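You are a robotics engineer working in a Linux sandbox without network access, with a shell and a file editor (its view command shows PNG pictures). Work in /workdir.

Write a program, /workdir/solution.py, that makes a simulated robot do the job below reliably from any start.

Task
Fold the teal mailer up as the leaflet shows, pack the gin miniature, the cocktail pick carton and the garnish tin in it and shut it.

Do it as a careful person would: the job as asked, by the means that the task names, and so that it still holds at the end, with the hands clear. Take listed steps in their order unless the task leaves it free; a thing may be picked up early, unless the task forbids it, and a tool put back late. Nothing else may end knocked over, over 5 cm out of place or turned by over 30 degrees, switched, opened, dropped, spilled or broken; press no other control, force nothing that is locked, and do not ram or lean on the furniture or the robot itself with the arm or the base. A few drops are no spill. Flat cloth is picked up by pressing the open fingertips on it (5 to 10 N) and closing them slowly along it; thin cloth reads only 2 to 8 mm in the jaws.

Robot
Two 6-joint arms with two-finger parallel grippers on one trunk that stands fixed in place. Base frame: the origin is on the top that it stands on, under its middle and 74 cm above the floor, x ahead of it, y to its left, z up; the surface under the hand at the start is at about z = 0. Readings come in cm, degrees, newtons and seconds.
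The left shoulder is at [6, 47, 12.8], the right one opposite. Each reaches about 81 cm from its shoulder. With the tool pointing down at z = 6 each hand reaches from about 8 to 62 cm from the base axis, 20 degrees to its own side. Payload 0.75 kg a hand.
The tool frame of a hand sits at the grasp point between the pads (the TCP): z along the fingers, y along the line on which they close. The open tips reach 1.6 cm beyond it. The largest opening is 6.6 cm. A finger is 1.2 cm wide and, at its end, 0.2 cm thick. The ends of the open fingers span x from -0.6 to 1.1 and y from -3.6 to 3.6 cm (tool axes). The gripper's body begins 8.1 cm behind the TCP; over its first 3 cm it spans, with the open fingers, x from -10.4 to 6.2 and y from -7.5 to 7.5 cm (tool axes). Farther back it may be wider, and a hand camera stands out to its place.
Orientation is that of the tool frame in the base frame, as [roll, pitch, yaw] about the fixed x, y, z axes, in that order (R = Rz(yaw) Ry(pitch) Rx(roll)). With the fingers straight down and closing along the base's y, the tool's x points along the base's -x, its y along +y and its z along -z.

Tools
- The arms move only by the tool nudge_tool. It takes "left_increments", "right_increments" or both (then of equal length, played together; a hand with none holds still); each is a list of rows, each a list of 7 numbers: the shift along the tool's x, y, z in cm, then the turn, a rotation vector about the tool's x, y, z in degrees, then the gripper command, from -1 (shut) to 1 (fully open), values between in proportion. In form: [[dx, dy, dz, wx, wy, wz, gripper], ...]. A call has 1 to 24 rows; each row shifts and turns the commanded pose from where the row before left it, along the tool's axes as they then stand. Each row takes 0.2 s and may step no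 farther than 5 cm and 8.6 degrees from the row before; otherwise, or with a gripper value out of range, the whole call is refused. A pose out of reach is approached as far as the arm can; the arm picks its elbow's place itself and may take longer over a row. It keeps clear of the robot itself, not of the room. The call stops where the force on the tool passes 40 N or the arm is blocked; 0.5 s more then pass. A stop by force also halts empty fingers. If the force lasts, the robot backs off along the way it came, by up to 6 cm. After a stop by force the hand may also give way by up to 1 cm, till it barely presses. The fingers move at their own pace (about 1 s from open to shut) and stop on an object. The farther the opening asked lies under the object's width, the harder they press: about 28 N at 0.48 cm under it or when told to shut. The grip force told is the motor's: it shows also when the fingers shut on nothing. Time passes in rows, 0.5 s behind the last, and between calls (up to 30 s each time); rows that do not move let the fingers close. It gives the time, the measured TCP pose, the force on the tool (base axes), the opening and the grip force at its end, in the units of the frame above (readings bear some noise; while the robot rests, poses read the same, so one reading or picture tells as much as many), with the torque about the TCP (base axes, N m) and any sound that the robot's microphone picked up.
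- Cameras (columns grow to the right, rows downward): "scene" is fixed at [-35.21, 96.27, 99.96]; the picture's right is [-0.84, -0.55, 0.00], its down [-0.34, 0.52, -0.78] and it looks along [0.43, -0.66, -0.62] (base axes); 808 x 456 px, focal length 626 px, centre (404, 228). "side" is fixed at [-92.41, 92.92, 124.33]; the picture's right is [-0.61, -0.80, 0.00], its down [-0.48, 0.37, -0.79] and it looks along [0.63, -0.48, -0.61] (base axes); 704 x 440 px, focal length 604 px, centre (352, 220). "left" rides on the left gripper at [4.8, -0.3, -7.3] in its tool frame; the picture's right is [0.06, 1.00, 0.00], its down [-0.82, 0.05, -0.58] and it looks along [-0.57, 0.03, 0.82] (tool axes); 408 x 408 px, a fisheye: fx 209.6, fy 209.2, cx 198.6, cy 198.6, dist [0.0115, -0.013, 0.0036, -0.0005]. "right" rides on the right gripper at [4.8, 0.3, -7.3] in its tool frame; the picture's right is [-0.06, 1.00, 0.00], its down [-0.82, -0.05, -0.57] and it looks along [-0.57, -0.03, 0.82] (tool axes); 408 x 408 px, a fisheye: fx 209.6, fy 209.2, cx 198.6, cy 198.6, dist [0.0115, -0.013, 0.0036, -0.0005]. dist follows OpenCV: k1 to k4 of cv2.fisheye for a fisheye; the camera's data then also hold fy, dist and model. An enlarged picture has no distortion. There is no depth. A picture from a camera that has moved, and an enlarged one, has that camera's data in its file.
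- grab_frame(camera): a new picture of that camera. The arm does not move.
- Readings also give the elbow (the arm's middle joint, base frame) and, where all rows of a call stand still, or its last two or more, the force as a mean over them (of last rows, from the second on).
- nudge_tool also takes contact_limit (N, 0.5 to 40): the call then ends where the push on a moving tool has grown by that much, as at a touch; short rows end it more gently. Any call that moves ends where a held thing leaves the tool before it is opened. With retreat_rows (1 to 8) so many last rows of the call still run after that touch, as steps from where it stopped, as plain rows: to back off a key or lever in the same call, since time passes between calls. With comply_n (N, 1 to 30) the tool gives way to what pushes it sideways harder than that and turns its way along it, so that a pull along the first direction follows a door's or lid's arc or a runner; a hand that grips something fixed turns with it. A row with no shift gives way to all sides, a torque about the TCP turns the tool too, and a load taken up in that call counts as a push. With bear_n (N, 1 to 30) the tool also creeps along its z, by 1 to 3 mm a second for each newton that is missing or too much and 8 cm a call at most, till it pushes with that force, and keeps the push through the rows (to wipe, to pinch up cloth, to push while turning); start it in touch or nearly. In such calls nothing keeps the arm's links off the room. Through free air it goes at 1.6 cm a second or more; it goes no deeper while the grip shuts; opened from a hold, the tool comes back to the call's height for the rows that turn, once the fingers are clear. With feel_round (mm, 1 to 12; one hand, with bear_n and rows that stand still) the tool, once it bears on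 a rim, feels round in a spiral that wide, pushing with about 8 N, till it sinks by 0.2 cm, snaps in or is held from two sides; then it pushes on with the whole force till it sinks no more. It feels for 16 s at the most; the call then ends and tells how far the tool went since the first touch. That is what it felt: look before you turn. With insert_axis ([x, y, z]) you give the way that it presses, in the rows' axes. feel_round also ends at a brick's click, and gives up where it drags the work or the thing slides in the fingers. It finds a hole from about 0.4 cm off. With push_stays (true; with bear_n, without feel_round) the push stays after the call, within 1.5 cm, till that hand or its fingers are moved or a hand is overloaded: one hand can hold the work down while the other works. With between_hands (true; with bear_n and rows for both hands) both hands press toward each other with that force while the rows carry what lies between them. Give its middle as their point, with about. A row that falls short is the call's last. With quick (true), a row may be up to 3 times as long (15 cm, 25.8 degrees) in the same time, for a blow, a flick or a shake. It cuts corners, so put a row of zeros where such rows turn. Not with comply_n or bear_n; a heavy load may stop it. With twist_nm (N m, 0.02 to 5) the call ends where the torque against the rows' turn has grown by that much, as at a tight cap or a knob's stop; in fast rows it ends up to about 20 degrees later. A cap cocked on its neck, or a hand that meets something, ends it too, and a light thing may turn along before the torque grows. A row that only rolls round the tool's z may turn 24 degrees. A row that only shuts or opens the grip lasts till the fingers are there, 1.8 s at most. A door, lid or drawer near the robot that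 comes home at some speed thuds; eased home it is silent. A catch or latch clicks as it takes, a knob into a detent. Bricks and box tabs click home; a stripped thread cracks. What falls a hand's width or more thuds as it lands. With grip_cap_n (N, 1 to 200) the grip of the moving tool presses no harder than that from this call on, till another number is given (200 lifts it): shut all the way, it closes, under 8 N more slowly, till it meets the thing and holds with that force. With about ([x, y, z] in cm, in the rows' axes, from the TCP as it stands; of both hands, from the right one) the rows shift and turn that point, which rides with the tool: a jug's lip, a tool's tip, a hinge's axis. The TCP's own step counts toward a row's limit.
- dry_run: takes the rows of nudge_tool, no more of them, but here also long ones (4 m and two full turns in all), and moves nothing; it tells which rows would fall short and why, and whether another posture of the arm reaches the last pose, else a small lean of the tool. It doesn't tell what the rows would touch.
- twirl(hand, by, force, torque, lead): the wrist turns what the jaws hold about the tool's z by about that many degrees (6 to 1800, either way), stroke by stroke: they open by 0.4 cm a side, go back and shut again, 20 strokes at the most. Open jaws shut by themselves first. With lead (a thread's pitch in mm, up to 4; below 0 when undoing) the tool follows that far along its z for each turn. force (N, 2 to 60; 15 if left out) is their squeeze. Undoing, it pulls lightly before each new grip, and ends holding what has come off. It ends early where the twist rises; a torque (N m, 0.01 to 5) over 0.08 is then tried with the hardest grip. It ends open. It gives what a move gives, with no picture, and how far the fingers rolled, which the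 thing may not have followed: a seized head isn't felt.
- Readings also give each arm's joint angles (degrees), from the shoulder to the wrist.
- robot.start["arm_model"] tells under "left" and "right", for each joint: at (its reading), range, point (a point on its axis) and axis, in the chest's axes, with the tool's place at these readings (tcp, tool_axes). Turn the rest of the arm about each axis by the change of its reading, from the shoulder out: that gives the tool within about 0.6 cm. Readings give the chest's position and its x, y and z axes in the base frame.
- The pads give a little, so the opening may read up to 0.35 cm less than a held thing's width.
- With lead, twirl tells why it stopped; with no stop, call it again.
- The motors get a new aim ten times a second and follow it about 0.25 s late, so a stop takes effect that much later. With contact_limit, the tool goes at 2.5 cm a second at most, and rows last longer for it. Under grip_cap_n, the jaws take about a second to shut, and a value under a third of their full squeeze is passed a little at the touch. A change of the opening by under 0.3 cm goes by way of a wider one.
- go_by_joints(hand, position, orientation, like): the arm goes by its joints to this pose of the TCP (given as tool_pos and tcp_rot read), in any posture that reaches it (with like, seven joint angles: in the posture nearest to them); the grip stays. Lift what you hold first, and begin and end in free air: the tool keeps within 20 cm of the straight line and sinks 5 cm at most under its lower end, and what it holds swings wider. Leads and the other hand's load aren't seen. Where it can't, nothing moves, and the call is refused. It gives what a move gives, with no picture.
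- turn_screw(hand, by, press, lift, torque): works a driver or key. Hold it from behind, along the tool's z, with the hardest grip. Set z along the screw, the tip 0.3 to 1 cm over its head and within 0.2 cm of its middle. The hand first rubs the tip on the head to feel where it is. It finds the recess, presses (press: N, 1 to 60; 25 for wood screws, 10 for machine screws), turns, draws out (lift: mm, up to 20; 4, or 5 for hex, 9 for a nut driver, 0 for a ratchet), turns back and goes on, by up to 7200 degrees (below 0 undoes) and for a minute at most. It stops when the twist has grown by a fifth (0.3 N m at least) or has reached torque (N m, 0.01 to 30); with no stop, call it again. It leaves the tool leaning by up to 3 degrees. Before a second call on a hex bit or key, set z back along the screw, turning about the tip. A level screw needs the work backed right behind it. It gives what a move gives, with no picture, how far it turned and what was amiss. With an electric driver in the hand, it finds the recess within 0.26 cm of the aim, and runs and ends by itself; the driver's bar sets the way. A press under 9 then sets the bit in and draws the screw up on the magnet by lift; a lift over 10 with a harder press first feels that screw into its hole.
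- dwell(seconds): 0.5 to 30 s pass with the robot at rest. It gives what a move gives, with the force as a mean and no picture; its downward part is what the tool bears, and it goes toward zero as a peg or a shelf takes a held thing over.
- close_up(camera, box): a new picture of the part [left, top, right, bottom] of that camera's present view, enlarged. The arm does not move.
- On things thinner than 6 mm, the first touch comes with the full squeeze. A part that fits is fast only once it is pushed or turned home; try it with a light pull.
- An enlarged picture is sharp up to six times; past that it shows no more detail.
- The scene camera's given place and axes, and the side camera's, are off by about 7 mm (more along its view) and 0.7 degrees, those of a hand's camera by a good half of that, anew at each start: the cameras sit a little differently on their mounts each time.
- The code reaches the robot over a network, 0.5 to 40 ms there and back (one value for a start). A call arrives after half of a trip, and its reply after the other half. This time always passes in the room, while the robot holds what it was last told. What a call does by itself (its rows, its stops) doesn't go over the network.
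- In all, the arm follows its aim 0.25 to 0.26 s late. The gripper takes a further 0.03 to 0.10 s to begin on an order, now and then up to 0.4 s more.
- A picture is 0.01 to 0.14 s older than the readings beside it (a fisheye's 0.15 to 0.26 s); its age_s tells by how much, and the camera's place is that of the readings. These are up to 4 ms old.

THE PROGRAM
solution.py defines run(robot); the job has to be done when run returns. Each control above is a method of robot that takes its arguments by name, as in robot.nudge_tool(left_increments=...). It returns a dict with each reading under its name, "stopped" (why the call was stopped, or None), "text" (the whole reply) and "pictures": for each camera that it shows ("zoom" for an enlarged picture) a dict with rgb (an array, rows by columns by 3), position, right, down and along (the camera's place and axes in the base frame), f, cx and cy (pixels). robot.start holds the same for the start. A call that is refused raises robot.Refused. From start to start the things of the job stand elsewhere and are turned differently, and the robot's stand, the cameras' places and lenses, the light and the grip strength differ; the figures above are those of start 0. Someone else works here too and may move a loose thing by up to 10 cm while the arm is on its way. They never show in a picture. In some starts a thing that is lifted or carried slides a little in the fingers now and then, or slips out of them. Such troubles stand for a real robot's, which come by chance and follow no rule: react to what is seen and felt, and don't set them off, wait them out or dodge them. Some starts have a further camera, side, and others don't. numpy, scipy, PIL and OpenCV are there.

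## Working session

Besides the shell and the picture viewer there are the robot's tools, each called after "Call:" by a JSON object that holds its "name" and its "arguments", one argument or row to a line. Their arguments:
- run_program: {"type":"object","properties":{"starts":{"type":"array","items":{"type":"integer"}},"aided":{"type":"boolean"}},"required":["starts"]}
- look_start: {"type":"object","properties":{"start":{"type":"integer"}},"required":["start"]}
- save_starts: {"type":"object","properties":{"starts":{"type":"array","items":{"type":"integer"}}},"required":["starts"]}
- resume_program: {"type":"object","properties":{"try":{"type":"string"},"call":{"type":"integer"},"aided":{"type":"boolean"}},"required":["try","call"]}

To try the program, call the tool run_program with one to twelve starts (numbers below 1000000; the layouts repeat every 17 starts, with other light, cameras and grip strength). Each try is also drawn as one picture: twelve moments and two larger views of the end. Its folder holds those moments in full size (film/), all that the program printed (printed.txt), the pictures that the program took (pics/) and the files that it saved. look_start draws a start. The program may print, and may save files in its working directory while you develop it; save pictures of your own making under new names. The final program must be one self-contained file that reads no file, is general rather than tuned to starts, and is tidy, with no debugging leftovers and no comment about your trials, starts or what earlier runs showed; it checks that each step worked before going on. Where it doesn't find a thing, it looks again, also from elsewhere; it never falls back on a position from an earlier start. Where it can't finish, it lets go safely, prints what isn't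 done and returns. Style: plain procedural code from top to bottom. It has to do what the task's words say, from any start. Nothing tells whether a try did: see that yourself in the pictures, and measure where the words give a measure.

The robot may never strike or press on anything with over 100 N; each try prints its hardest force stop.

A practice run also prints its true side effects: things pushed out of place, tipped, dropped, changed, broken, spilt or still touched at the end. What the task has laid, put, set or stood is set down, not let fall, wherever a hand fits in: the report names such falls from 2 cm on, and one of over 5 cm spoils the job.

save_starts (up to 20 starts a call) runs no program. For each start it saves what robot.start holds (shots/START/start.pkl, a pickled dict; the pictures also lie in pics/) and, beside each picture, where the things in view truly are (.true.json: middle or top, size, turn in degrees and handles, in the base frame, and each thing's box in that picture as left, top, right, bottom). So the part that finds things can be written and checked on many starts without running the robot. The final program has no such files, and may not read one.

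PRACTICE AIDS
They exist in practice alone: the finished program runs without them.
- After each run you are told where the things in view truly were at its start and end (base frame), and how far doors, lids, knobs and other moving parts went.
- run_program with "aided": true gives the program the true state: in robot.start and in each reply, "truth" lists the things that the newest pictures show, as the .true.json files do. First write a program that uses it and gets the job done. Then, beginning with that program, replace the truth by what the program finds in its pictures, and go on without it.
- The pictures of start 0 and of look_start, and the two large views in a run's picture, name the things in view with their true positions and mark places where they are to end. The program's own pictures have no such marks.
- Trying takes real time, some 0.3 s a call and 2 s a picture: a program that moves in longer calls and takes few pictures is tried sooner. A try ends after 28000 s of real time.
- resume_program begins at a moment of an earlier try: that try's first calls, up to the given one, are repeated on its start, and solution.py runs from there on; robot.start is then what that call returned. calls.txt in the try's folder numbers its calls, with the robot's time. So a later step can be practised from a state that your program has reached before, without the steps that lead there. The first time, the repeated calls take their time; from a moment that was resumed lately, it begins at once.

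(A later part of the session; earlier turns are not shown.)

```bash
cd /workdir; ls; ls src dev; wc -l src/*.py; cat src/a_base.py src/b_cam.py
```

```text
__pycache__
dev
pics
runs
shots
solution.py
src
start0
dev:
L.py
_e.py
b_cam_old.py
cal.pkl
cal0.py
cam.py
cmd0.py
e0.py
e10.py
e11.py
e12.py
e13.py
e14.py
e15.py
e16.py
e17.py
e2.py
e3.py
e4.py
e5.py
e6.py
e7.py
e8.py
e9.py
fit1.py
fit2.py
fit3.py
fit4.py
fitk.py
kin.py
last.sh
lg.py
lib.py
mk.py
mk.sh
mock.py
mont.py
off.py
rect.py
res.py
t1.py
t2.py
t3.py
t4.py

src:
a_base.py
b_cam.py
c_move.py
d_survey.py
dbg.py
e_fold.py
  151 src/a_base.py
  298 src/b_cam.py
  276 src/c_move.py
   85 src/d_survey.py
   58 src/dbg.py
  197 src/e_fold.py
 1065 total
import warnings

import cv2
import numpy as np
from scipy import ndimage as ndi
from scipy.optimize import least_squares
from scipy.spatial.distance import cdist
from scipy.spatial.transform import Rotation

warnings.filterwarnings("ignore", message="Gimbal lock")

HANDS = ("left", "right")
SIDE = {"left": 1, "right": -1}
X, Y, Z = np.eye(3)


class GiveUp(Exception):
    """The job cannot be carried on."""


class S:
    """What the program knows at the moment."""


def A(*a):
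    return np.array(a, float)


def unit(v):
    v = np.asarray(v, float)
    return v / np.linalg.norm(v)


def sin(a):
    return np.sin(np.radians(a))


def cos(a):
    return np.cos(np.radians(a))


def wrap(a):
    return (a + 180) % 360 - 180


def rv(v):
    """Rotation matrix of a rotation vector in degrees."""
    a = np.sqrt(v[0] ** 2 + v[1] ** 2 + v[2] ** 2)
    if a < 1e-12:
        return np.eye(3)
    K = np.array([[0, -v[2], v[1]], [v[2], 0, -v[0]], [-v[1], v[0], 0]]) / a
    return np.eye(3) + sin(a) * K + (1 - cos(a)) * K @ K


def vec(R):
    return Rotation.from_matrix(R).as_rotvec(degrees=True)


def Rz(a):
    return rv(Z * a)


def tool(z, y):
    """Tool orientation with the fingers along z, closing as nearly as can be along y."""
    z = unit(z)
    y = unit(np.asarray(y, float) - z * (z @ np.asarray(y, float)))
    return np.stack([np.cross(y, z), y, z], 1)


DOWN = tool(-Z, Y)

# ---------------------------------------------------------------- the arms

UPPER_ARM = A(5.955, 0, 30)
FOREARM = 30.0
WRIST_TO_TCP = 20.0
JOINT_RANGE = np.array([[-175, 175], [-104, 70], [2, 178], [-175, 175], [-105, 126], [-175, 175]], float)
TIP = A(0.35, 0, 1.6)


def shoulder(h):
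    return A(6, 47 * SIDE[h], 12.8)


def chain(h, q):
    """Points on the joints' axes, the axes, and the TCP pose."""
    s = shoulder(h)
    R1 = rv(Z * q[0])
    e = s + R1 @ rv(Y * q[1]) @ UPPER_ARM
    R3 = R1 @ rv(Y * (q[1] + q[2] - 90))
    w = e + R3[:, 0] * FOREARM
    R4 = R3 @ rv(X * q[3])
    R6 = R4 @ rv(Y * q[4]) @ rv(X * q[5])
    R = np.stack([-R6[:, 2], R6[:, 1], R6[:, 0]], 1)
    axes = np.array([Z, R1[:, 1], R1[:, 1], R3[:, 0], R4[:, 1], R6[:, 0]])
    return np.array([s, s, e, e, w, w]), axes, w + R6[:, 0] * WRIST_TO_TCP, R


def fk(h, q):
    return chain(h, q)[2:]


def ik(h, p, R, like=None, flip=0):
    """Joint angles for a TCP pose, nearest to like; None where it is out of reach."""
    w = np.asarray(p) - WRIST_TO_TCP * R[:, 2] - shoulder(h)
    d, upper = np.linalg.norm(w), np.linalg.norm(UPPER_ARM)
    if d > upper + FOREARM - 0.05 or d < 5:
        return None
    rise = np.degrees(np.arcsin(w[2] / d))
    a = np.degrees(np.arccos((upper ** 2 + d * d - FOREARM ** 2) / (2 * upper * d)))
    b = np.degrees(np.arccos((FOREARM ** 2 + d * d - upper ** 2) / (2 * FOREARM * d)))
    q0 = np.degrees(np.arctan2(w[1], w[0]))
    q1 = 90 - rise - a - np.degrees(np.arctan2(UPPER_ARM[0], UPPER_ARM[2]))
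    q2 = b - rise + 90 - q1
    W = (Rz(q0) @ rv(Y * (q1 + q2 - 90))).T @ np.stack([R[:, 2], R[:, 1], -R[:, 0]], 1)
    q3, q4, q5 = np.degrees([np.arctan2(W[1, 0], -W[2, 0]), np.arccos(np.clip(W[0, 0], -1, 1)),
                             np.arctan2(W[0, 1], W[0, 2])])
    both = [A(q0, q1, q2, q3, q4, q5), A(q0, q1, q2, wrap(q3 + 180), -q4, wrap(q5 + 180))]
    if like is None:
        return both[flip]
    return min(both, key=lambda q: np.abs(q - like)[3:].sum())


def margin(q):
    return -99 if q is None else min((q - JOINT_RANGE[:, 0]).min(), (JOINT_RANGE[:, 1] - q).min())


def weight_torque(h, q):
    """About the torque that the arm's weight puts on each joint, N m."""
    P, axes, p, R = chain(h, q)
    links = [(0.79, 1, P[1] + (P[2] - P[1]) * 0.68), (0.32, 2, P[2] + (P[4] - P[2]) * 0.35),
             (0.41, 3, P[2] + (P[4] - P[2]) * 0.84), (0.115, 4, P[4] + R[:, 2] * 4.7),
             (0.68, 5, P[4] + R @ A(-2.2, 0, 10.5))]
    return np.array([sum(np.cross(c - P[j], -Z * 0.0981 * m) @ axes[j] for m, k, c in links if k >= j)
                     for j in range(6)])


def read_pose(h):
    return A(*S.r[h + "_tool_pos"]), Rotation.from_euler("xyz", S.r[h + "_tcp_rot"], degrees=True).as_matrix()


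def read_joints(h):
    q, m = S.r[h + "_joint angles"], -SIDE[h]
    q = A(m * q[0], q[1], q[3], m * q[4], q[5], m * q[6])
    fine = ik(h, *read_pose(h), q)
    return fine if fine is not None and np.abs(fine - q).max() < 1 else q


def pose(h):
    """Where the TCP truly is."""
    return fk(h, read_joints(h) + S.offset[h])


# ---------------------------------------------------------------- cameras

def camera_pose(c):
    u, _, v = np.linalg.svd(np.stack([c["right"], c["down"], c["along"]], 1))
    return np.array(c["position"], float), u @ v


def project(c, at, P):
    """Pixels of points for the camera c standing at the pose at."""
    d = (np.asarray(P, float) - at[0]) @ at[1]
    x, y, z = d[..., 0], d[..., 1], d[..., 2]
    if "dist" in c:
        r = np.hypot(x, y) + 1e-9
        t, k = np.arctan2(r, z), c["dist"]
        s = t * (1 + k[0] * t ** 2 + k[1] * t ** 4 + k[2] * t ** 6 + k[3] * t ** 8) / r
    else:
        s = 1 / np.maximum(z, 1e-3)
    return np.stack([c["cx"] + c["f"] * x * s, c["cy"] + c.get("fy", c["f"]) * y * s], -1)


def rays(c, at, px):
    px = np.asarray(px, float)
    x, y = (px[..., 0] - c["cx"]) / c["f"], (px[..., 1] - c["cy"]) / c.get("fy", c["f"])
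    if "dist" not in c:
        return np.stack([x, y, np.ones_like(x)], -1) @ at[1].T
    r = np.hypot(x, y) + 1e-9
    t, k = r, c["dist"]
    for _ in range(6):
        t = r / (1 + k[0] * t ** 2 + k[1] * t ** 4 + k[2] * t ** 6 + k[3] * t ** 8)
    return np.stack([x / r * np.sin(t), y / r * np.sin(t), np.cos(t)], -1) @ at[1].T


def sample(image, px):
    return ndi.map_coordinates(image, [px[..., 1] - 0.5, px[..., 0] - 0.5], order=1, cval=0)


def hand_camera(h, q, offset=None, mount=None):
    offset = S.offset[h] if offset is None else offset
    mount = S.mount[h] if mount is None else mount
    p, R = fk(h, q + offset)
    return p + R @ mount[0], R @ mount[1]


def snap(camera):
    """A new picture, with the camera's corrected pose under "at"."""
    c = dict(call("grab_frame", camera=camera)["pictures"][camera])
    if camera in HANDS:
        c["hand"], c["q"] = camera, read_joints(camera)
        c["at"] = hand_camera(camera, c["q"])
    else:
        c["at"] = S.fixed.get(camera, camera_pose(c))
    return c


# ---------------------------------------------------------------- the mailer
# Mailer frame: origin under the middle of the floor panel, u to the right, v toward the lid, z up.
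# Panels are given as they lie in the flat blank; s = 1 is the right side, s = -1 the left.

HALF_CARD = 0.08


def mirrored(half):
    return half + [(-u, v) for u, v in half[::-1]]


def make_panels():
    """Name: (parent, a point on the crease, the crease's axis, outline)."""
    panels = {
        "floor": (None, (0, 0), X, mirrored([(8.55, -5.35), (8.55, 5.35)])),
        "front": ("floor", (0, -5.35), -X,
                  mirrored([(0.2, -9.65), (0.75, -9.95), (1.07, -10.7), (8.33, -10.7), (8.33, -5.35)])),
        "back": ("floor", (0, 5.35), X, mirrored([(8.33, 5.35), (8.33, 10.74)])),
        "lid": ("back", (0, 10.74), X, mirrored([(7.76, 10.74), (7.76, 21.2)])),
        "tuck": ("lid", (0, 21.2), X, mirrored([(7.3, 21.2), (7.3, 23.9), (7.2, 24.6), (6.7, 25.4), (5.9, 25.9),
                                                (5.1, 26.07)]))}
    ear = np.array([(8.33, 5.55), (12.87, 5.55), (13.27, 5.97), (13.27, 9), (10.75, 10.4), (8.33, 10.52)])
    wing = np.array([(7.7, 10.97), (8.3, 11.05), (9, 11.35), (10, 12.1), (11, 13.25), (11.7, 14.3), (12.3, 15.35),
                     (12.3, 19.1), (7.7, 20.7)])
    for s in (1, -1):
        for name, parent, crease, outline in (
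                ("front ear", "front", 8.33, ear * [1, -1]), ("back ear", "back", 8.33, ear),
                ("wing", "lid", 7.7, wing),
                ("outer", "floor", 8.58, [(8.58, -5.42), (13.98, -5.42), (13.98, 5.42), (8.58, 5.42)]),
                ("top", ("outer", s), 13.98, [(13.98, -5.15), (14.46, -5.12), (14.46, 5.12), (13.98, 5.15)]),
                ("inner", ("top", s), 14.46, [(14.46, -5.12), (19.67, -4.82), (19.67, 4.82), (14.46, 5.12)])):
            panels[name, s] = (parent, (s * crease, 0), -s * Y, np.array(outline) * [s, 1])
    return panels


def edge_samples(polygon, step=0.4):
    """Points along a polygon's sides, with the outward normals."""
    polygon = np.asarray(polygon, float)
    turn = np.sign(cv2.contourArea(polygon.astype(np.float32), oriented=True))
    P, N = [], []
    for a, b in zip(polygon, np.roll(polygon, -1, 0)):
        length = np.linalg.norm(b - a)
        n, t = int(np.ceil(length / step)), (b - a) / length
        P += [[*(a + (b - a) * (i + 0.5) / n), HALF_CARD] for i in range(n)]
        N += [[turn * t[1], -turn * t[0], 0]] * n
    return np.array(P), np.array(N)


PANELS = make_panels()
EDGES = {name: edge_samples(panel[3]) for name, panel in PANELS.items()}
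SURFACES = {name: np.concatenate([P.mean(0) + (P[::3] - P.mean(0)) * k for k in (1, 0.7, 0.4, 0.1)])
            for name, (P, _) in EDGES.items()}


def frames(angles, box=(0, 0, 0)):
    """For each panel, the rotation and shift that take it from the flat blank to its folded place."""
    out = {None: (Rz(box[2]), A(box[0], box[1], 0))}
    for name, (parent, point, axis, _) in PANELS.items():
        (R, t), turn, point = out[parent], rv(axis * angles.get(name, 0)), A(*point, HALF_CARD)
        out[name] = (R @ turn, t + R @ (point - turn @ point))
    return out


def on_panel(name, u, v, lift=0.0, angles=None):
    """Box-frame place of a point of a panel, lift above its inner face."""
    R, t = frames(S.angle if angles is None else angles)[name]
    return R @ A(u, v, HALF_CARD + lift) + t


def silhouette(c, at, F):
    mask = np.zeros(c["rgb"].shape[:2], np.uint8)
    for name in PANELS:
        P = EDGES[name][0] @ F[name][0].T + F[name][1]
        ahead = unit_rows(P - at[0]) @ at[1][:, 2] > 0.1
        if ahead.sum() > 2:
            cv2.fillPoly(mask, [np.round(8 * (project(c, at, P[ahead]) - 0.5)).astype(np.int32)], 1, shift=3)
    return cv2.morphologyEx(mask, cv2.MORPH_CLOSE, np.ones((3, 3), np.uint8)).astype(np.float32)


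def unit_rows(P):
    return P / (np.linalg.norm(P, axis=-1, keepdims=True) + 1e-9)


def teal_score(c):
    """Above zero on the teal card, below zero on the wood, about zero on what is black or grey."""
    if "teal" not in c:
        rgb = c["rgb"].astype(np.float32)
        c["teal"] = rgb[..., 1] - rgb[..., 0]
    return c["teal"]


def find_edges(c, px, m, reach):
    """Where the card's edge against the wood lies near each pixel px, searched along its outward normal m."""
    s = np.arange(-reach - 2, reach + 2.01, 0.5)
    v = sample(teal_score(c), px[:, None] + s[None, :, None] * m[:, None])
    fits = (v[:, :-8] > 14) & (v[:, 8:] < -8)
    drop = np.where(fits, (v[:, 3:-5] - v[:, 5:-3]) * (1 - 0.3 * np.abs(s[4:-4]) / reach), -1)
    k, i = drop.argmax(1), np.arange(len(px))
    w = v[i[:, None], k[:, None] + np.arange(9)]
    inside = np.clip((w - w[:, -1:]) / (w[:, :1] - w[:, -1:] + 1e-9), 0, 1)
    return drop[i, k] > 0, px + (s[k] + (inside.sum(1) - 0.5) * 0.5)[:, None] * m


def card_edges(c, at, F, reach):
    """For each panel on the mailer's outline: its edge points, the pixels found for them, and their normals."""
    mask, found = silhouette(c, at, F), {}
    for name, (P, N) in EDGES.items():
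        R, t = F[name]
        P = P + Z * HALF_CARD * np.sign((at[0] - R @ P[0] - t) @ R[:, 2])
        W = P @ R.T + t
        px = project(c, at, W)
        along = project(c, at, W + 0.05 * np.cross(N, Z) @ R.T) - px
        m = unit_rows(along[:, ::-1] * [1, -1])
        m *= np.sign((m * (project(c, at, W + 0.05 * N @ R.T) - px)).sum(1))[:, None]
        outer = (sample(mask, px + 3.5 * m) < 0.3) & (sample(mask, px - 3 * m) > 0.7)
        if outer.any():
            good, seen = find_edges(c, px[outer], m[outer], reach)
            if good.any():
                found[name] = P[outer][good], seen[good], m[outer][good]
    return found


def edge_errors(c, at, F, found):
    if not found:
        return np.zeros(0)
    W = np.concatenate([P @ F[name][0].T + F[name][1] for name, (P, _, _) in found.items()])
    px, m = (np.concatenate([f[i] for f in found.values()]) for i in (1, 2))
    return ((project(c, at, W) - px) * m).sum(1)


def align_camera(c, box, first=24):
    """The camera pose from which the flat blank at box looks as in the picture, and the edges found."""
    at, F = c["at"], frames({}, box)
    for reach in [r for r in (24, 18, 12, 8, 5) if r <= first] + [3, 3, 1.5]:
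        found = card_edges(c, at, F, reach)
        if len(edge_errors(c, at, F, found)) < 30:
            return None

        def moved(x):
            return at[0] + x[:3], rv(x[3:]) @ at[1]

        at = moved(least_squares(lambda x: np.r_[edge_errors(c, moved(x), F, found), x[:3] * reach ** 2 / 300],
                                 np.zeros(6), loss="cauchy", f_scale=max(0.5, reach / 6)).x)
    if np.mean(np.abs(edge_errors(c, at, F, card_edges(c, at, F, 4))) < 0.9) < 0.7:
        return None
    return at, found


def fit_mailer(views, box, angle, first=12, shift=1.0, bend=8.0):
    """The place and the bent creases' angles that fit the mailer's outline in the pictures, and how many
    edge points then agree."""
    bent = [name for name in angle if angle[name]]
    spread = np.r_[shift, shift, 4 * shift, [bend] * len(bent)]

    def unpack(x):
        x = x * spread
        return box + x[:3], {name: angle[name] + d for name, d in zip(bent, x[3:])}

    def errors(x):
        F = frames(*unpack(x)[::-1])
        return np.concatenate([edge_errors(c, c["at"], F, f) for c, f in zip(views, found)])

    x = np.zeros(len(spread))
    for reach in [r for r in (24, 18, 12, 8, 5) if r <= first] + [3, 3]:
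        found = [card_edges(c, c["at"], frames(*unpack(x)[::-1]), reach) for c in views]
        scale = max(0.7, reach / 5)
        for _ in range(4):
            e = errors(x)
            J = np.stack([errors(x + d) - e for d in 1e-3 * np.eye(len(x))], 1) / 1e-3
            w = 0.3 / (scale ** 2 + e ** 2)
            x = x - np.linalg.solve(J.T @ (J * w[:, None]) + np.eye(len(x)), J.T @ (w * e) + x)
    return (*unpack(x), int((np.abs(errors(x)) < 1.2).sum()))


def locate(*cameras, **options):
    """Look at the mailer and bring S.box and S.angle up to date."""
    views = [snap(camera) for camera in cameras]
    box, angle, agree = fit_mailer(views, S.box, S.angle, **options)
    if agree >= 25:
        S.box, S.angle = box, angle
    return views


# ---------------------------------------------------------------- self-calibration

TIP_CORNERS = np.array([[0.87, -3.3, 1.6], [-0.16, -3.3, 1.6], [0.87, 3.32, 1.6], [-0.16, 3.32, 1.6]])


def fingertip_corners(views):
    """Pixels of the four corners of the open fingertips, from several pictures of one hand camera."""
    image = np.percentile([c["rgb"].max(2) for c in views], 80, axis=0)
    corners = []
    for s, x0, x1 in ((-1, 70, 190), (1, 205, 325)):
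        w = ndi.zoom(image[120:225, x0:x1], 4, order=1, grid_mode=True, mode="nearest")
        dark, bright = np.percentile(w, [8, 70])
        mask = ndi.binary_fill_holes(w < dark + 0.58 * (bright - dark)).astype(np.uint8)
        P = (max(cv2.findContours(mask, cv2.RETR_EXTERNAL, cv2.CHAIN_APPROX_NONE)[0], key=len)[:, 0] + 0.5) / 4
        P = P + [x0, 120]
        a, b = P[np.argmax(P @ [-0.6 * s, -1])], P[np.argmax(P @ [-s, 0.03])]
        from_a, from_b = np.linalg.norm(P - a, axis=1), np.linalg.norm(P - b, axis=1)
        lines = []
        for part in ((from_a > 3) & (from_a < 22) & ((P[:, 0] - a[0]) * s > 2),
                     (P[:, 1] > a[1] + 2.5) & (P[:, 1] < b[1] - 2.5) & (np.abs(P[:, 0] - b[0]) < 6),
                     (P[:, 1] > b[1] + 3) & (from_b < 22) & (np.abs(P[:, 0] - b[0]) < 12)):
            if part.sum() < 12:
                return None
            middle = P[part].mean(0)
            normal = np.linalg.svd(P[part] - middle)[2][1]
            lines.append((normal, normal @ middle))
        for i in (0, 1):
            corners.append(np.linalg.lstsq(np.array([lines[i][0], lines[i + 1][0]]),
                                           A(lines[i][1], lines[i + 1][1]), rcond=None)[0])
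    return np.array(corners)


def calibrate(views):
    """Fit the joints' offsets, the hand cameras' mounts and the blank's place to pictures of the flat blank."""
    tips = {h: fingertip_corners([c for c in views if c["hand"] == h]) for h in HANDS}

    def unpack(x):
        offset = {h: x[12 * i:12 * i + 6] for i, h in enumerate(HANDS)}
        mount = {h: (S.given_mount[h][0] + x[12 * i + 6:12 * i + 9], rv(x[12 * i + 9:12 * i + 12]) @ S.given_mount[h][1])
                 for i, h in enumerate(HANDS)}
        return offset, mount, S.box + x[24:]

    def errors(x):
        offset, mount, box = unpack(x)
        F = frames({}, box)
        out = [edge_errors(c, hand_camera(c["hand"], c["q"], offset[c["hand"]], mount[c["hand"]]), F, c["found"])
               for c in views]
        for h in HANDS:
            if tips[h] is not None:
                lens = next(c for c in views if c["hand"] == h)
                out.append(4 * (project(lens, mount[h], TIP_CORNERS) - tips[h]).ravel())
        return np.concatenate(out)

    spread = np.r_[np.tile([0.7, 0.7, 0.7, 3, 3, 3, 0.5, 0.5, 0.5, 0.3, 0.3, 0.3], 2), 5, 5, 10]
    x = least_squares(lambda x: np.r_[errors(x), x / spread], np.zeros(27), loss="soft_l1", f_scale=3).x
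    x = least_squares(lambda x: np.r_[errors(x), x / spread], x, loss="cauchy", f_scale=1).x
    error = np.median(np.abs(errors(x)))
    S.offset, S.mount, S.box = unpack(x)
    return error
```

```bash
cd /workdir; cat src/c_move.py
```

```text
# ---------------------------------------------------------------- moving
# A waypoint is (place of the TCP, orientation, opening in cm, force that the tool is to exert).

JOINT_STIFFNESS = A(200, 230, 260, 110, 300, 100)
OPEN = 6.6
NO_FORCE = np.zeros(3)


def call(name, **arguments):
    reply = getattr(S.robot, name)(**arguments)
    S.r = {**S.r, **reply}
    return reply


def begin(robot):
    S.robot, S.r, S.fixed, S.angle = robot, dict(robot.start), {}, {}
    S.offset = {h: np.zeros(6) for h in HANDS}
    S.sent = {h: read_pose(h) for h in HANDS}
    S.aim = {h: (*read_pose(h), OPEN, NO_FORCE) for h in HANDS}
    S.given_mount = {}
    for h in HANDS:
        (p, R), at = read_pose(h), camera_pose(robot.start["pictures"][h])
        S.given_mount[h] = (R.T @ (at[0] - p), R.T @ at[1])
    S.mount = dict(S.given_mount)


def joint_lag(h, q):
    """How far each joint stays behind its command for its friction, degrees."""
    return A(0.15, 0.42, 0.45, 0.16, 0.23, 0.18) + A(0, 0.105, 0, 0, 0.1, 0) * np.abs(weight_torque(h, q))


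def joint_give(h, q, force):
    """How far the command must lead each joint for the fingertips to exert a force, degrees."""
    P, axes, p, R = chain(h, q)
    return np.degrees(np.cross(axes, (p + R @ TIP - P) / 100) @ force / JOINT_STIFFNESS)


def line(a, b, step=3.0, turn=7.0, rows=1):
    """Waypoints from a to b."""
    w, d = vec(a[1].T @ b[1]), b[0] - a[0]
    n = int(max(rows, np.ceil(np.linalg.norm(d) / step - 1e-6), np.ceil(np.linalg.norm(w) / turn - 1e-6)))
    return [(a[0] + d * t, a[1] @ rv(w * t), *(u + (v - u) * t for u, v in zip(a[2:], b[2:])))
            for t in np.arange(1, n + 1) / n]


def route(start, stops, step=3.0, turn=7.0, rows=1):
    """Waypoints from start through the stops."""
    return [w for a, b in zip([start] + stops, stops) for w in line(a, b, step, turn, rows)]


def commands(h, waypoints):
    """The poses to send so that the true tool follows the waypoints despite offsets and friction."""
    q = read_joints(h)
    sent = ik(h, *S.sent[h], q)
    lead = np.zeros(6) if sent is None else sent - q - joint_give(h, q, S.aim[h][3])
    out = []
    for p, R, gap, force in waypoints:
        want = ik(h, p, R, q + S.offset[h])
        if want is None:
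            raise GiveUp("a pose is out of the %s arm's reach" % h)
        want = want - S.offset[h]
        lag = joint_lag(h, want)
        moves = np.abs(want - q) > 0.06
        lead = np.where(moves, np.sign(want - q) * lag, np.clip(lead, -0.7 * lag, 0.7 * lag))
        q = np.where(moves, want, q)
        out.append((*fk(h, q + lead + joint_give(h, q, force)), gap))
    return out


def play(paths, **options):
    """Run waypoints for one hand or both together. Returns why it was stopped, or None."""
    n = max(len(p) for p in paths.values())
    paths = {h: p + [p[-1]] * (n - len(p)) for h, p in paths.items()}
    while n:
        wanted = {h: commands(h, p[:24]) for h, p in paths.items()}
        rows, last, done = {h: [] for h in paths}, {h: (*S.sent[h], S.aim[h][2]) for h in paths}, 0
        for i in range(min(n, 24)):
            k = max(len(line(last[h], wanted[h][i], 4.9, 8.5)) for h in paths)
            if done and len(rows[next(iter(rows))]) + k > 24:
                break
            for h in paths:
                for b in line(last[h], wanted[h][i], 4.9, 8.5, k):
                    a = last[h]
                    rows[h].append([*map(float, a[1].T @ (b[0] - a[0])), *map(float, vec(a[1].T @ b[1])),
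                                    float(np.clip(2 * b[2] / OPEN - 1, -1, 1))])
                    last[h] = b
            done += 1
        reply = call("nudge_tool", **{h + "_increments": rows[h] for h in paths}, **options)
        for h in paths:
            S.sent[h], S.aim[h] = last[h][:2], paths[h][done - 1]
        if reply["stopped"]:
            for h in paths:
                S.sent[h], S.aim[h] = read_pose(h), (*pose(h), S.aim[h][2], NO_FORCE)
            return reply["stopped"]
        for h in paths:
            if not S.aim[h][3].any():
                (p, R), aim = pose(h), S.aim[h]
                S.sent[h] = (S.sent[h][0] + 0.55 * np.clip(p - aim[0], -0.6, 0.6),
                             rv(0.4 * np.clip(vec(R @ aim[1].T), -1, 1)) @ S.sent[h][1])
        paths, n = {h: p[done:] for h, p in paths.items()}, n - done
    return None


def go(h, *stops, step=3.0, turn=7.0, rows=1, **options):
    return play({h: route(S.aim[h], list(stops), step, turn, rows)}, **options)


def shifted(w, d, gap=None):
    """The waypoint w moved by d (base frame), exerting no force."""
    return w[0] + d, w[1], w[2] if gap is None else gap, NO_FORCE


def grip(h, gap, **options):
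    return play({h: [(*S.aim[h][:2], gap, S.aim[h][3])] * 2}, **options)


def settle(*hands, within=0.12, tries=2):
    """Take out what is left of the difference between the hands and their aims."""
    for _ in range(tries):
        off = [h for h in hands if np.linalg.norm(pose(h)[0] - S.aim[h][0]) > within]
        if off:
            play({h: [S.aim[h]] for h in off})


# Balls (x, y, z, radius) in the tool frame that cover the gripper's body and one finger.
BODY = np.array([[0, 5.7, -9.3, 2.3], [0, -5.7, -9.3, 2.3], [0, 2.4, -9.8, 2.7], [0, -2.4, -9.8, 2.7], [4.9, 0, -7.5, 1.5],
                 [-8.3, 0, -10.6, 2.9], [-4.5, 0, -12, 2], [0, 0, -14, 3], [0, 0, -19, 3.6]])
FINGER = np.array([[0.35, 0.25, 1.0, 0.65], [0.3, 0.7, -0.5, 1.1], [0.15, 1.2, -2.7, 1.6], [0, 1.5, -5.8, 2.0]])
POST_RADIUS = 3.0


def other(h):
    return HANDS[1 - HANDS.index(h)]


def balls(h, q, gap):
    """Middles and radii of balls that cover an arm; the first eight are the fingers'."""
    P, _, p, R = chain(h, q)
    finger = FINGER + [0, gap / 2, 0, 0]
    hand = np.r_[finger, finger * [1, -1, 1, 1], BODY]
    forearm = P[4] + np.arange(0.2, 1.1, 0.2)[:, None] * (P[2] - P[4])
    return np.r_[p + hand[:, :3] @ R.T, forearm], np.r_[hand[:, 3], [3.5] * 5]


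def card_points(angles=None):
    """Points all over the mailer's raised panels."""
    F = frames(S.angle if angles is None else angles, S.box)
    P = np.concatenate([SURFACES[name] @ F[name][0].T + F[name][1] for name in PANELS])
    return np.r_[P[P[:, 2] > 0.5], [[0, 0, -99]]]


def room(h, q, gap, card, fingers=False):
    """The least distance from an arm to the post, the other arm, the table and the card."""
    P, r = balls(h, q, gap)
    Q, s = balls(other(h), read_joints(other(h)) + S.offset[other(h)], S.aim[other(h)][2])
    k = 0 if fingers else 8
    return min((np.linalg.norm(P[:, :2], axis=1) - r).min() - POST_RADIUS - 1, (cdist(P, Q) - r[:, None] - s).min() - 1,
               (P[k:, 2] - r[k:]).min(), (cdist(P[k:], card).min(1) - r[k:]).min())


def ease(h, waypoints, flip=0, card=None):
    """How far a path keeps from the arm's limits and the stretched wrist (degrees) and from obstacles (mm)."""
    worst, before, card = 99, None, card_points() if card is None else card
    for p, R, gap, _ in waypoints:
        q = ik(h, p, R, flip=flip)
        if q is None or before is not None and np.abs(q - before).max() > 120:
            return -99
        worst, before = min(worst, margin(q), 1.5 * (abs(q[4]) - 6), q[2] - 16, 10 * room(h, q, gap, card)), q
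    return worst


def choose(h, make, options, flips=(0,), enough=15, card=None):
    """The first of the options, and the wrist's side, whose path make(option) is easy enough, else the easiest."""
    best = (-99, None, None)
    for flip in flips:
        for option in options:
            score = ease(h, make(option), flip, card)
            if score >= enough:
                return option, flip
            if score > best[0]:
                best = (score, option, flip)
    if best[0] < 0:
        raise GiveUp("the %s arm finds no posture for the next move" % h)
    return best[1:]


def joint_line(h, a, b):
    """Joint angles from a to b, in steps that rows can take."""
    fine = [fk(h, a + (b - a) * s) for s in np.linspace(0, 1, 11)]
    n = max(max(np.linalg.norm(u[0] - v[0]) / 3.6, np.linalg.norm(vec(u[1].T @ v[1])) / 7) for u, v in zip(fine, fine[1:]))
    n = int(np.ceil(max(1, 10 * n, np.abs(b - a).max() / 9)))
    return [a + (b - a) * i / n for i in range(1, n + 1)]


def swing_route(h, w):
    """Waypoints to w along a straight line in joint angles, the wrist staying bent the way it is."""
    flip = int(read_joints(h)[4] < 0)
    return [(*fk(h, q), w[2], NO_FORCE) for q in joint_line(h, ik(h, *S.aim[h][:2], flip=flip), ik(h, *w[:2], flip=flip))]


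def jump(h, q, gap):
    """Go to the angles q by the joints, which lets the wrist bend over to the other side."""
    aim, q, m = (*fk(h, q), gap, NO_FORCE), q - S.offset[h], -SIDE[h]
    p, R = fk(h, q)
    call("go_by_joints", hand=h, position=p.tolist(),
         orientation=Rotation.from_matrix(R).as_euler("xyz", degrees=True).tolist(),
         like=A(m * q[0], q[1], 0, q[2], m * q[3], q[4], m * q[5]).tolist())
    sag = A(0, 0.2, 0.08, 0, 0, 0) * np.abs(weight_torque(h, q))
    S.sent[h], S.aim[h] = fk(h, q + sag), aim


def travel(h, w, flip=0):
    """Go to w through free air, by way of higher places if the straight way is not clear."""
    now, card = int(read_joints(h)[4] < 0), card_points()
    a, b = ik(h, *S.aim[h][:2], flip=now), ik(h, *w[:2], flip=flip)
    if a is None or b is None:
        raise GiveUp("a pose is out of the %s arm's reach" % h)
    need = min(1.2, room(h, a, S.aim[h][2], card, True) - 0.1, room(h, b, w[2], card, True) - 0.1)
    best = (-99, None)
    for out, up in ((0, 0), (0, 4), (4, 8), (8, 4), (8, 14), (14, 10), (14, 20), (22, 20))[3 * (now != flip):]:
        d = A(0.2 * out, SIDE[h] * out, up)
        via = [ik(h, S.aim[h][0] + d, S.aim[h][1], flip=now), ik(h, w[0] + d, w[1], flip=flip)]
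        if min(map(margin, via)) > 2 and min(abs(q[4]) for q in via) > 7:
            legs = [joint_line(h, *ends) for ends in ((a, via[0]), via, (via[1], b))]
            gaps = (S.aim[h][2], w[2], w[2])
            clear = min(room(h, q, g, card, True) - (2 if i == 1 and now != flip else 0)
                        for i, (leg, g) in enumerate(zip(legs, gaps)) for q in leg)
            best = max(best, (clear, legs), key=lambda option: option[0])
            if clear >= need:
                break
    if best[0] < need - 1:
        raise GiveUp("the %s arm finds no clear way" % h)
    legs = [[(*fk(h, q), g, NO_FORCE) for q in leg] for leg, g in zip(best[1], gaps)]
    if now == flip:
        return play({h: legs[0] + legs[1] + legs[2]})
    play({h: legs[0] + [shifted(legs[0][-1], 0, w[2])]})
    jump(h, best[1][1][-1], w[2])
    return play({h: legs[2]})


def at_box(u, v, z):
    return A(*S.box[:2], 0) + Rz(S.box[2]) @ A(u, v, z)


def in_box(p):
    return Rz(S.box[2]).T @ (p - A(*S.box[:2], 0))


def hand_on(s):
    """The hand on the mailer's right (1) or left (-1) side."""
    return "left" if s * sin(S.box[2]) > 0 else "right"


def toward(s, azimuth=0):
    """The level box-frame direction from side s to the middle, turned toward the lid by azimuth."""
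    return A(-s * cos(azimuth), sin(azimuth), 0)


def lean(d, e, sx=1):
    """Box-frame orientation: fingers toward the level direction d, e degrees below the level,
    finger sx below the other."""
    z, x = d * cos(e) - Z * sin(e), -sx * np.cross(Z, d)
    return np.stack([x, np.cross(z, x), z], 1)


def astride(d, e):
    """Box-frame orientation: fingers toward the level direction d, e degrees below the level, side by side."""
    return tool(d * cos(e) - Z * sin(e), np.cross(Z, d))


def tip_at(p, R, gap=0.0, finger=0, force=NO_FORCE):
    """The waypoint that has a fingertip (finger -1 or 1, or 0 for the middle) at p; all in the box frame."""
    M = Rz(S.box[2])
    return at_box(*p) - M @ R @ (TIP + Y * finger * gap / 2), M @ R, gap, M @ np.asarray(force, float)
```

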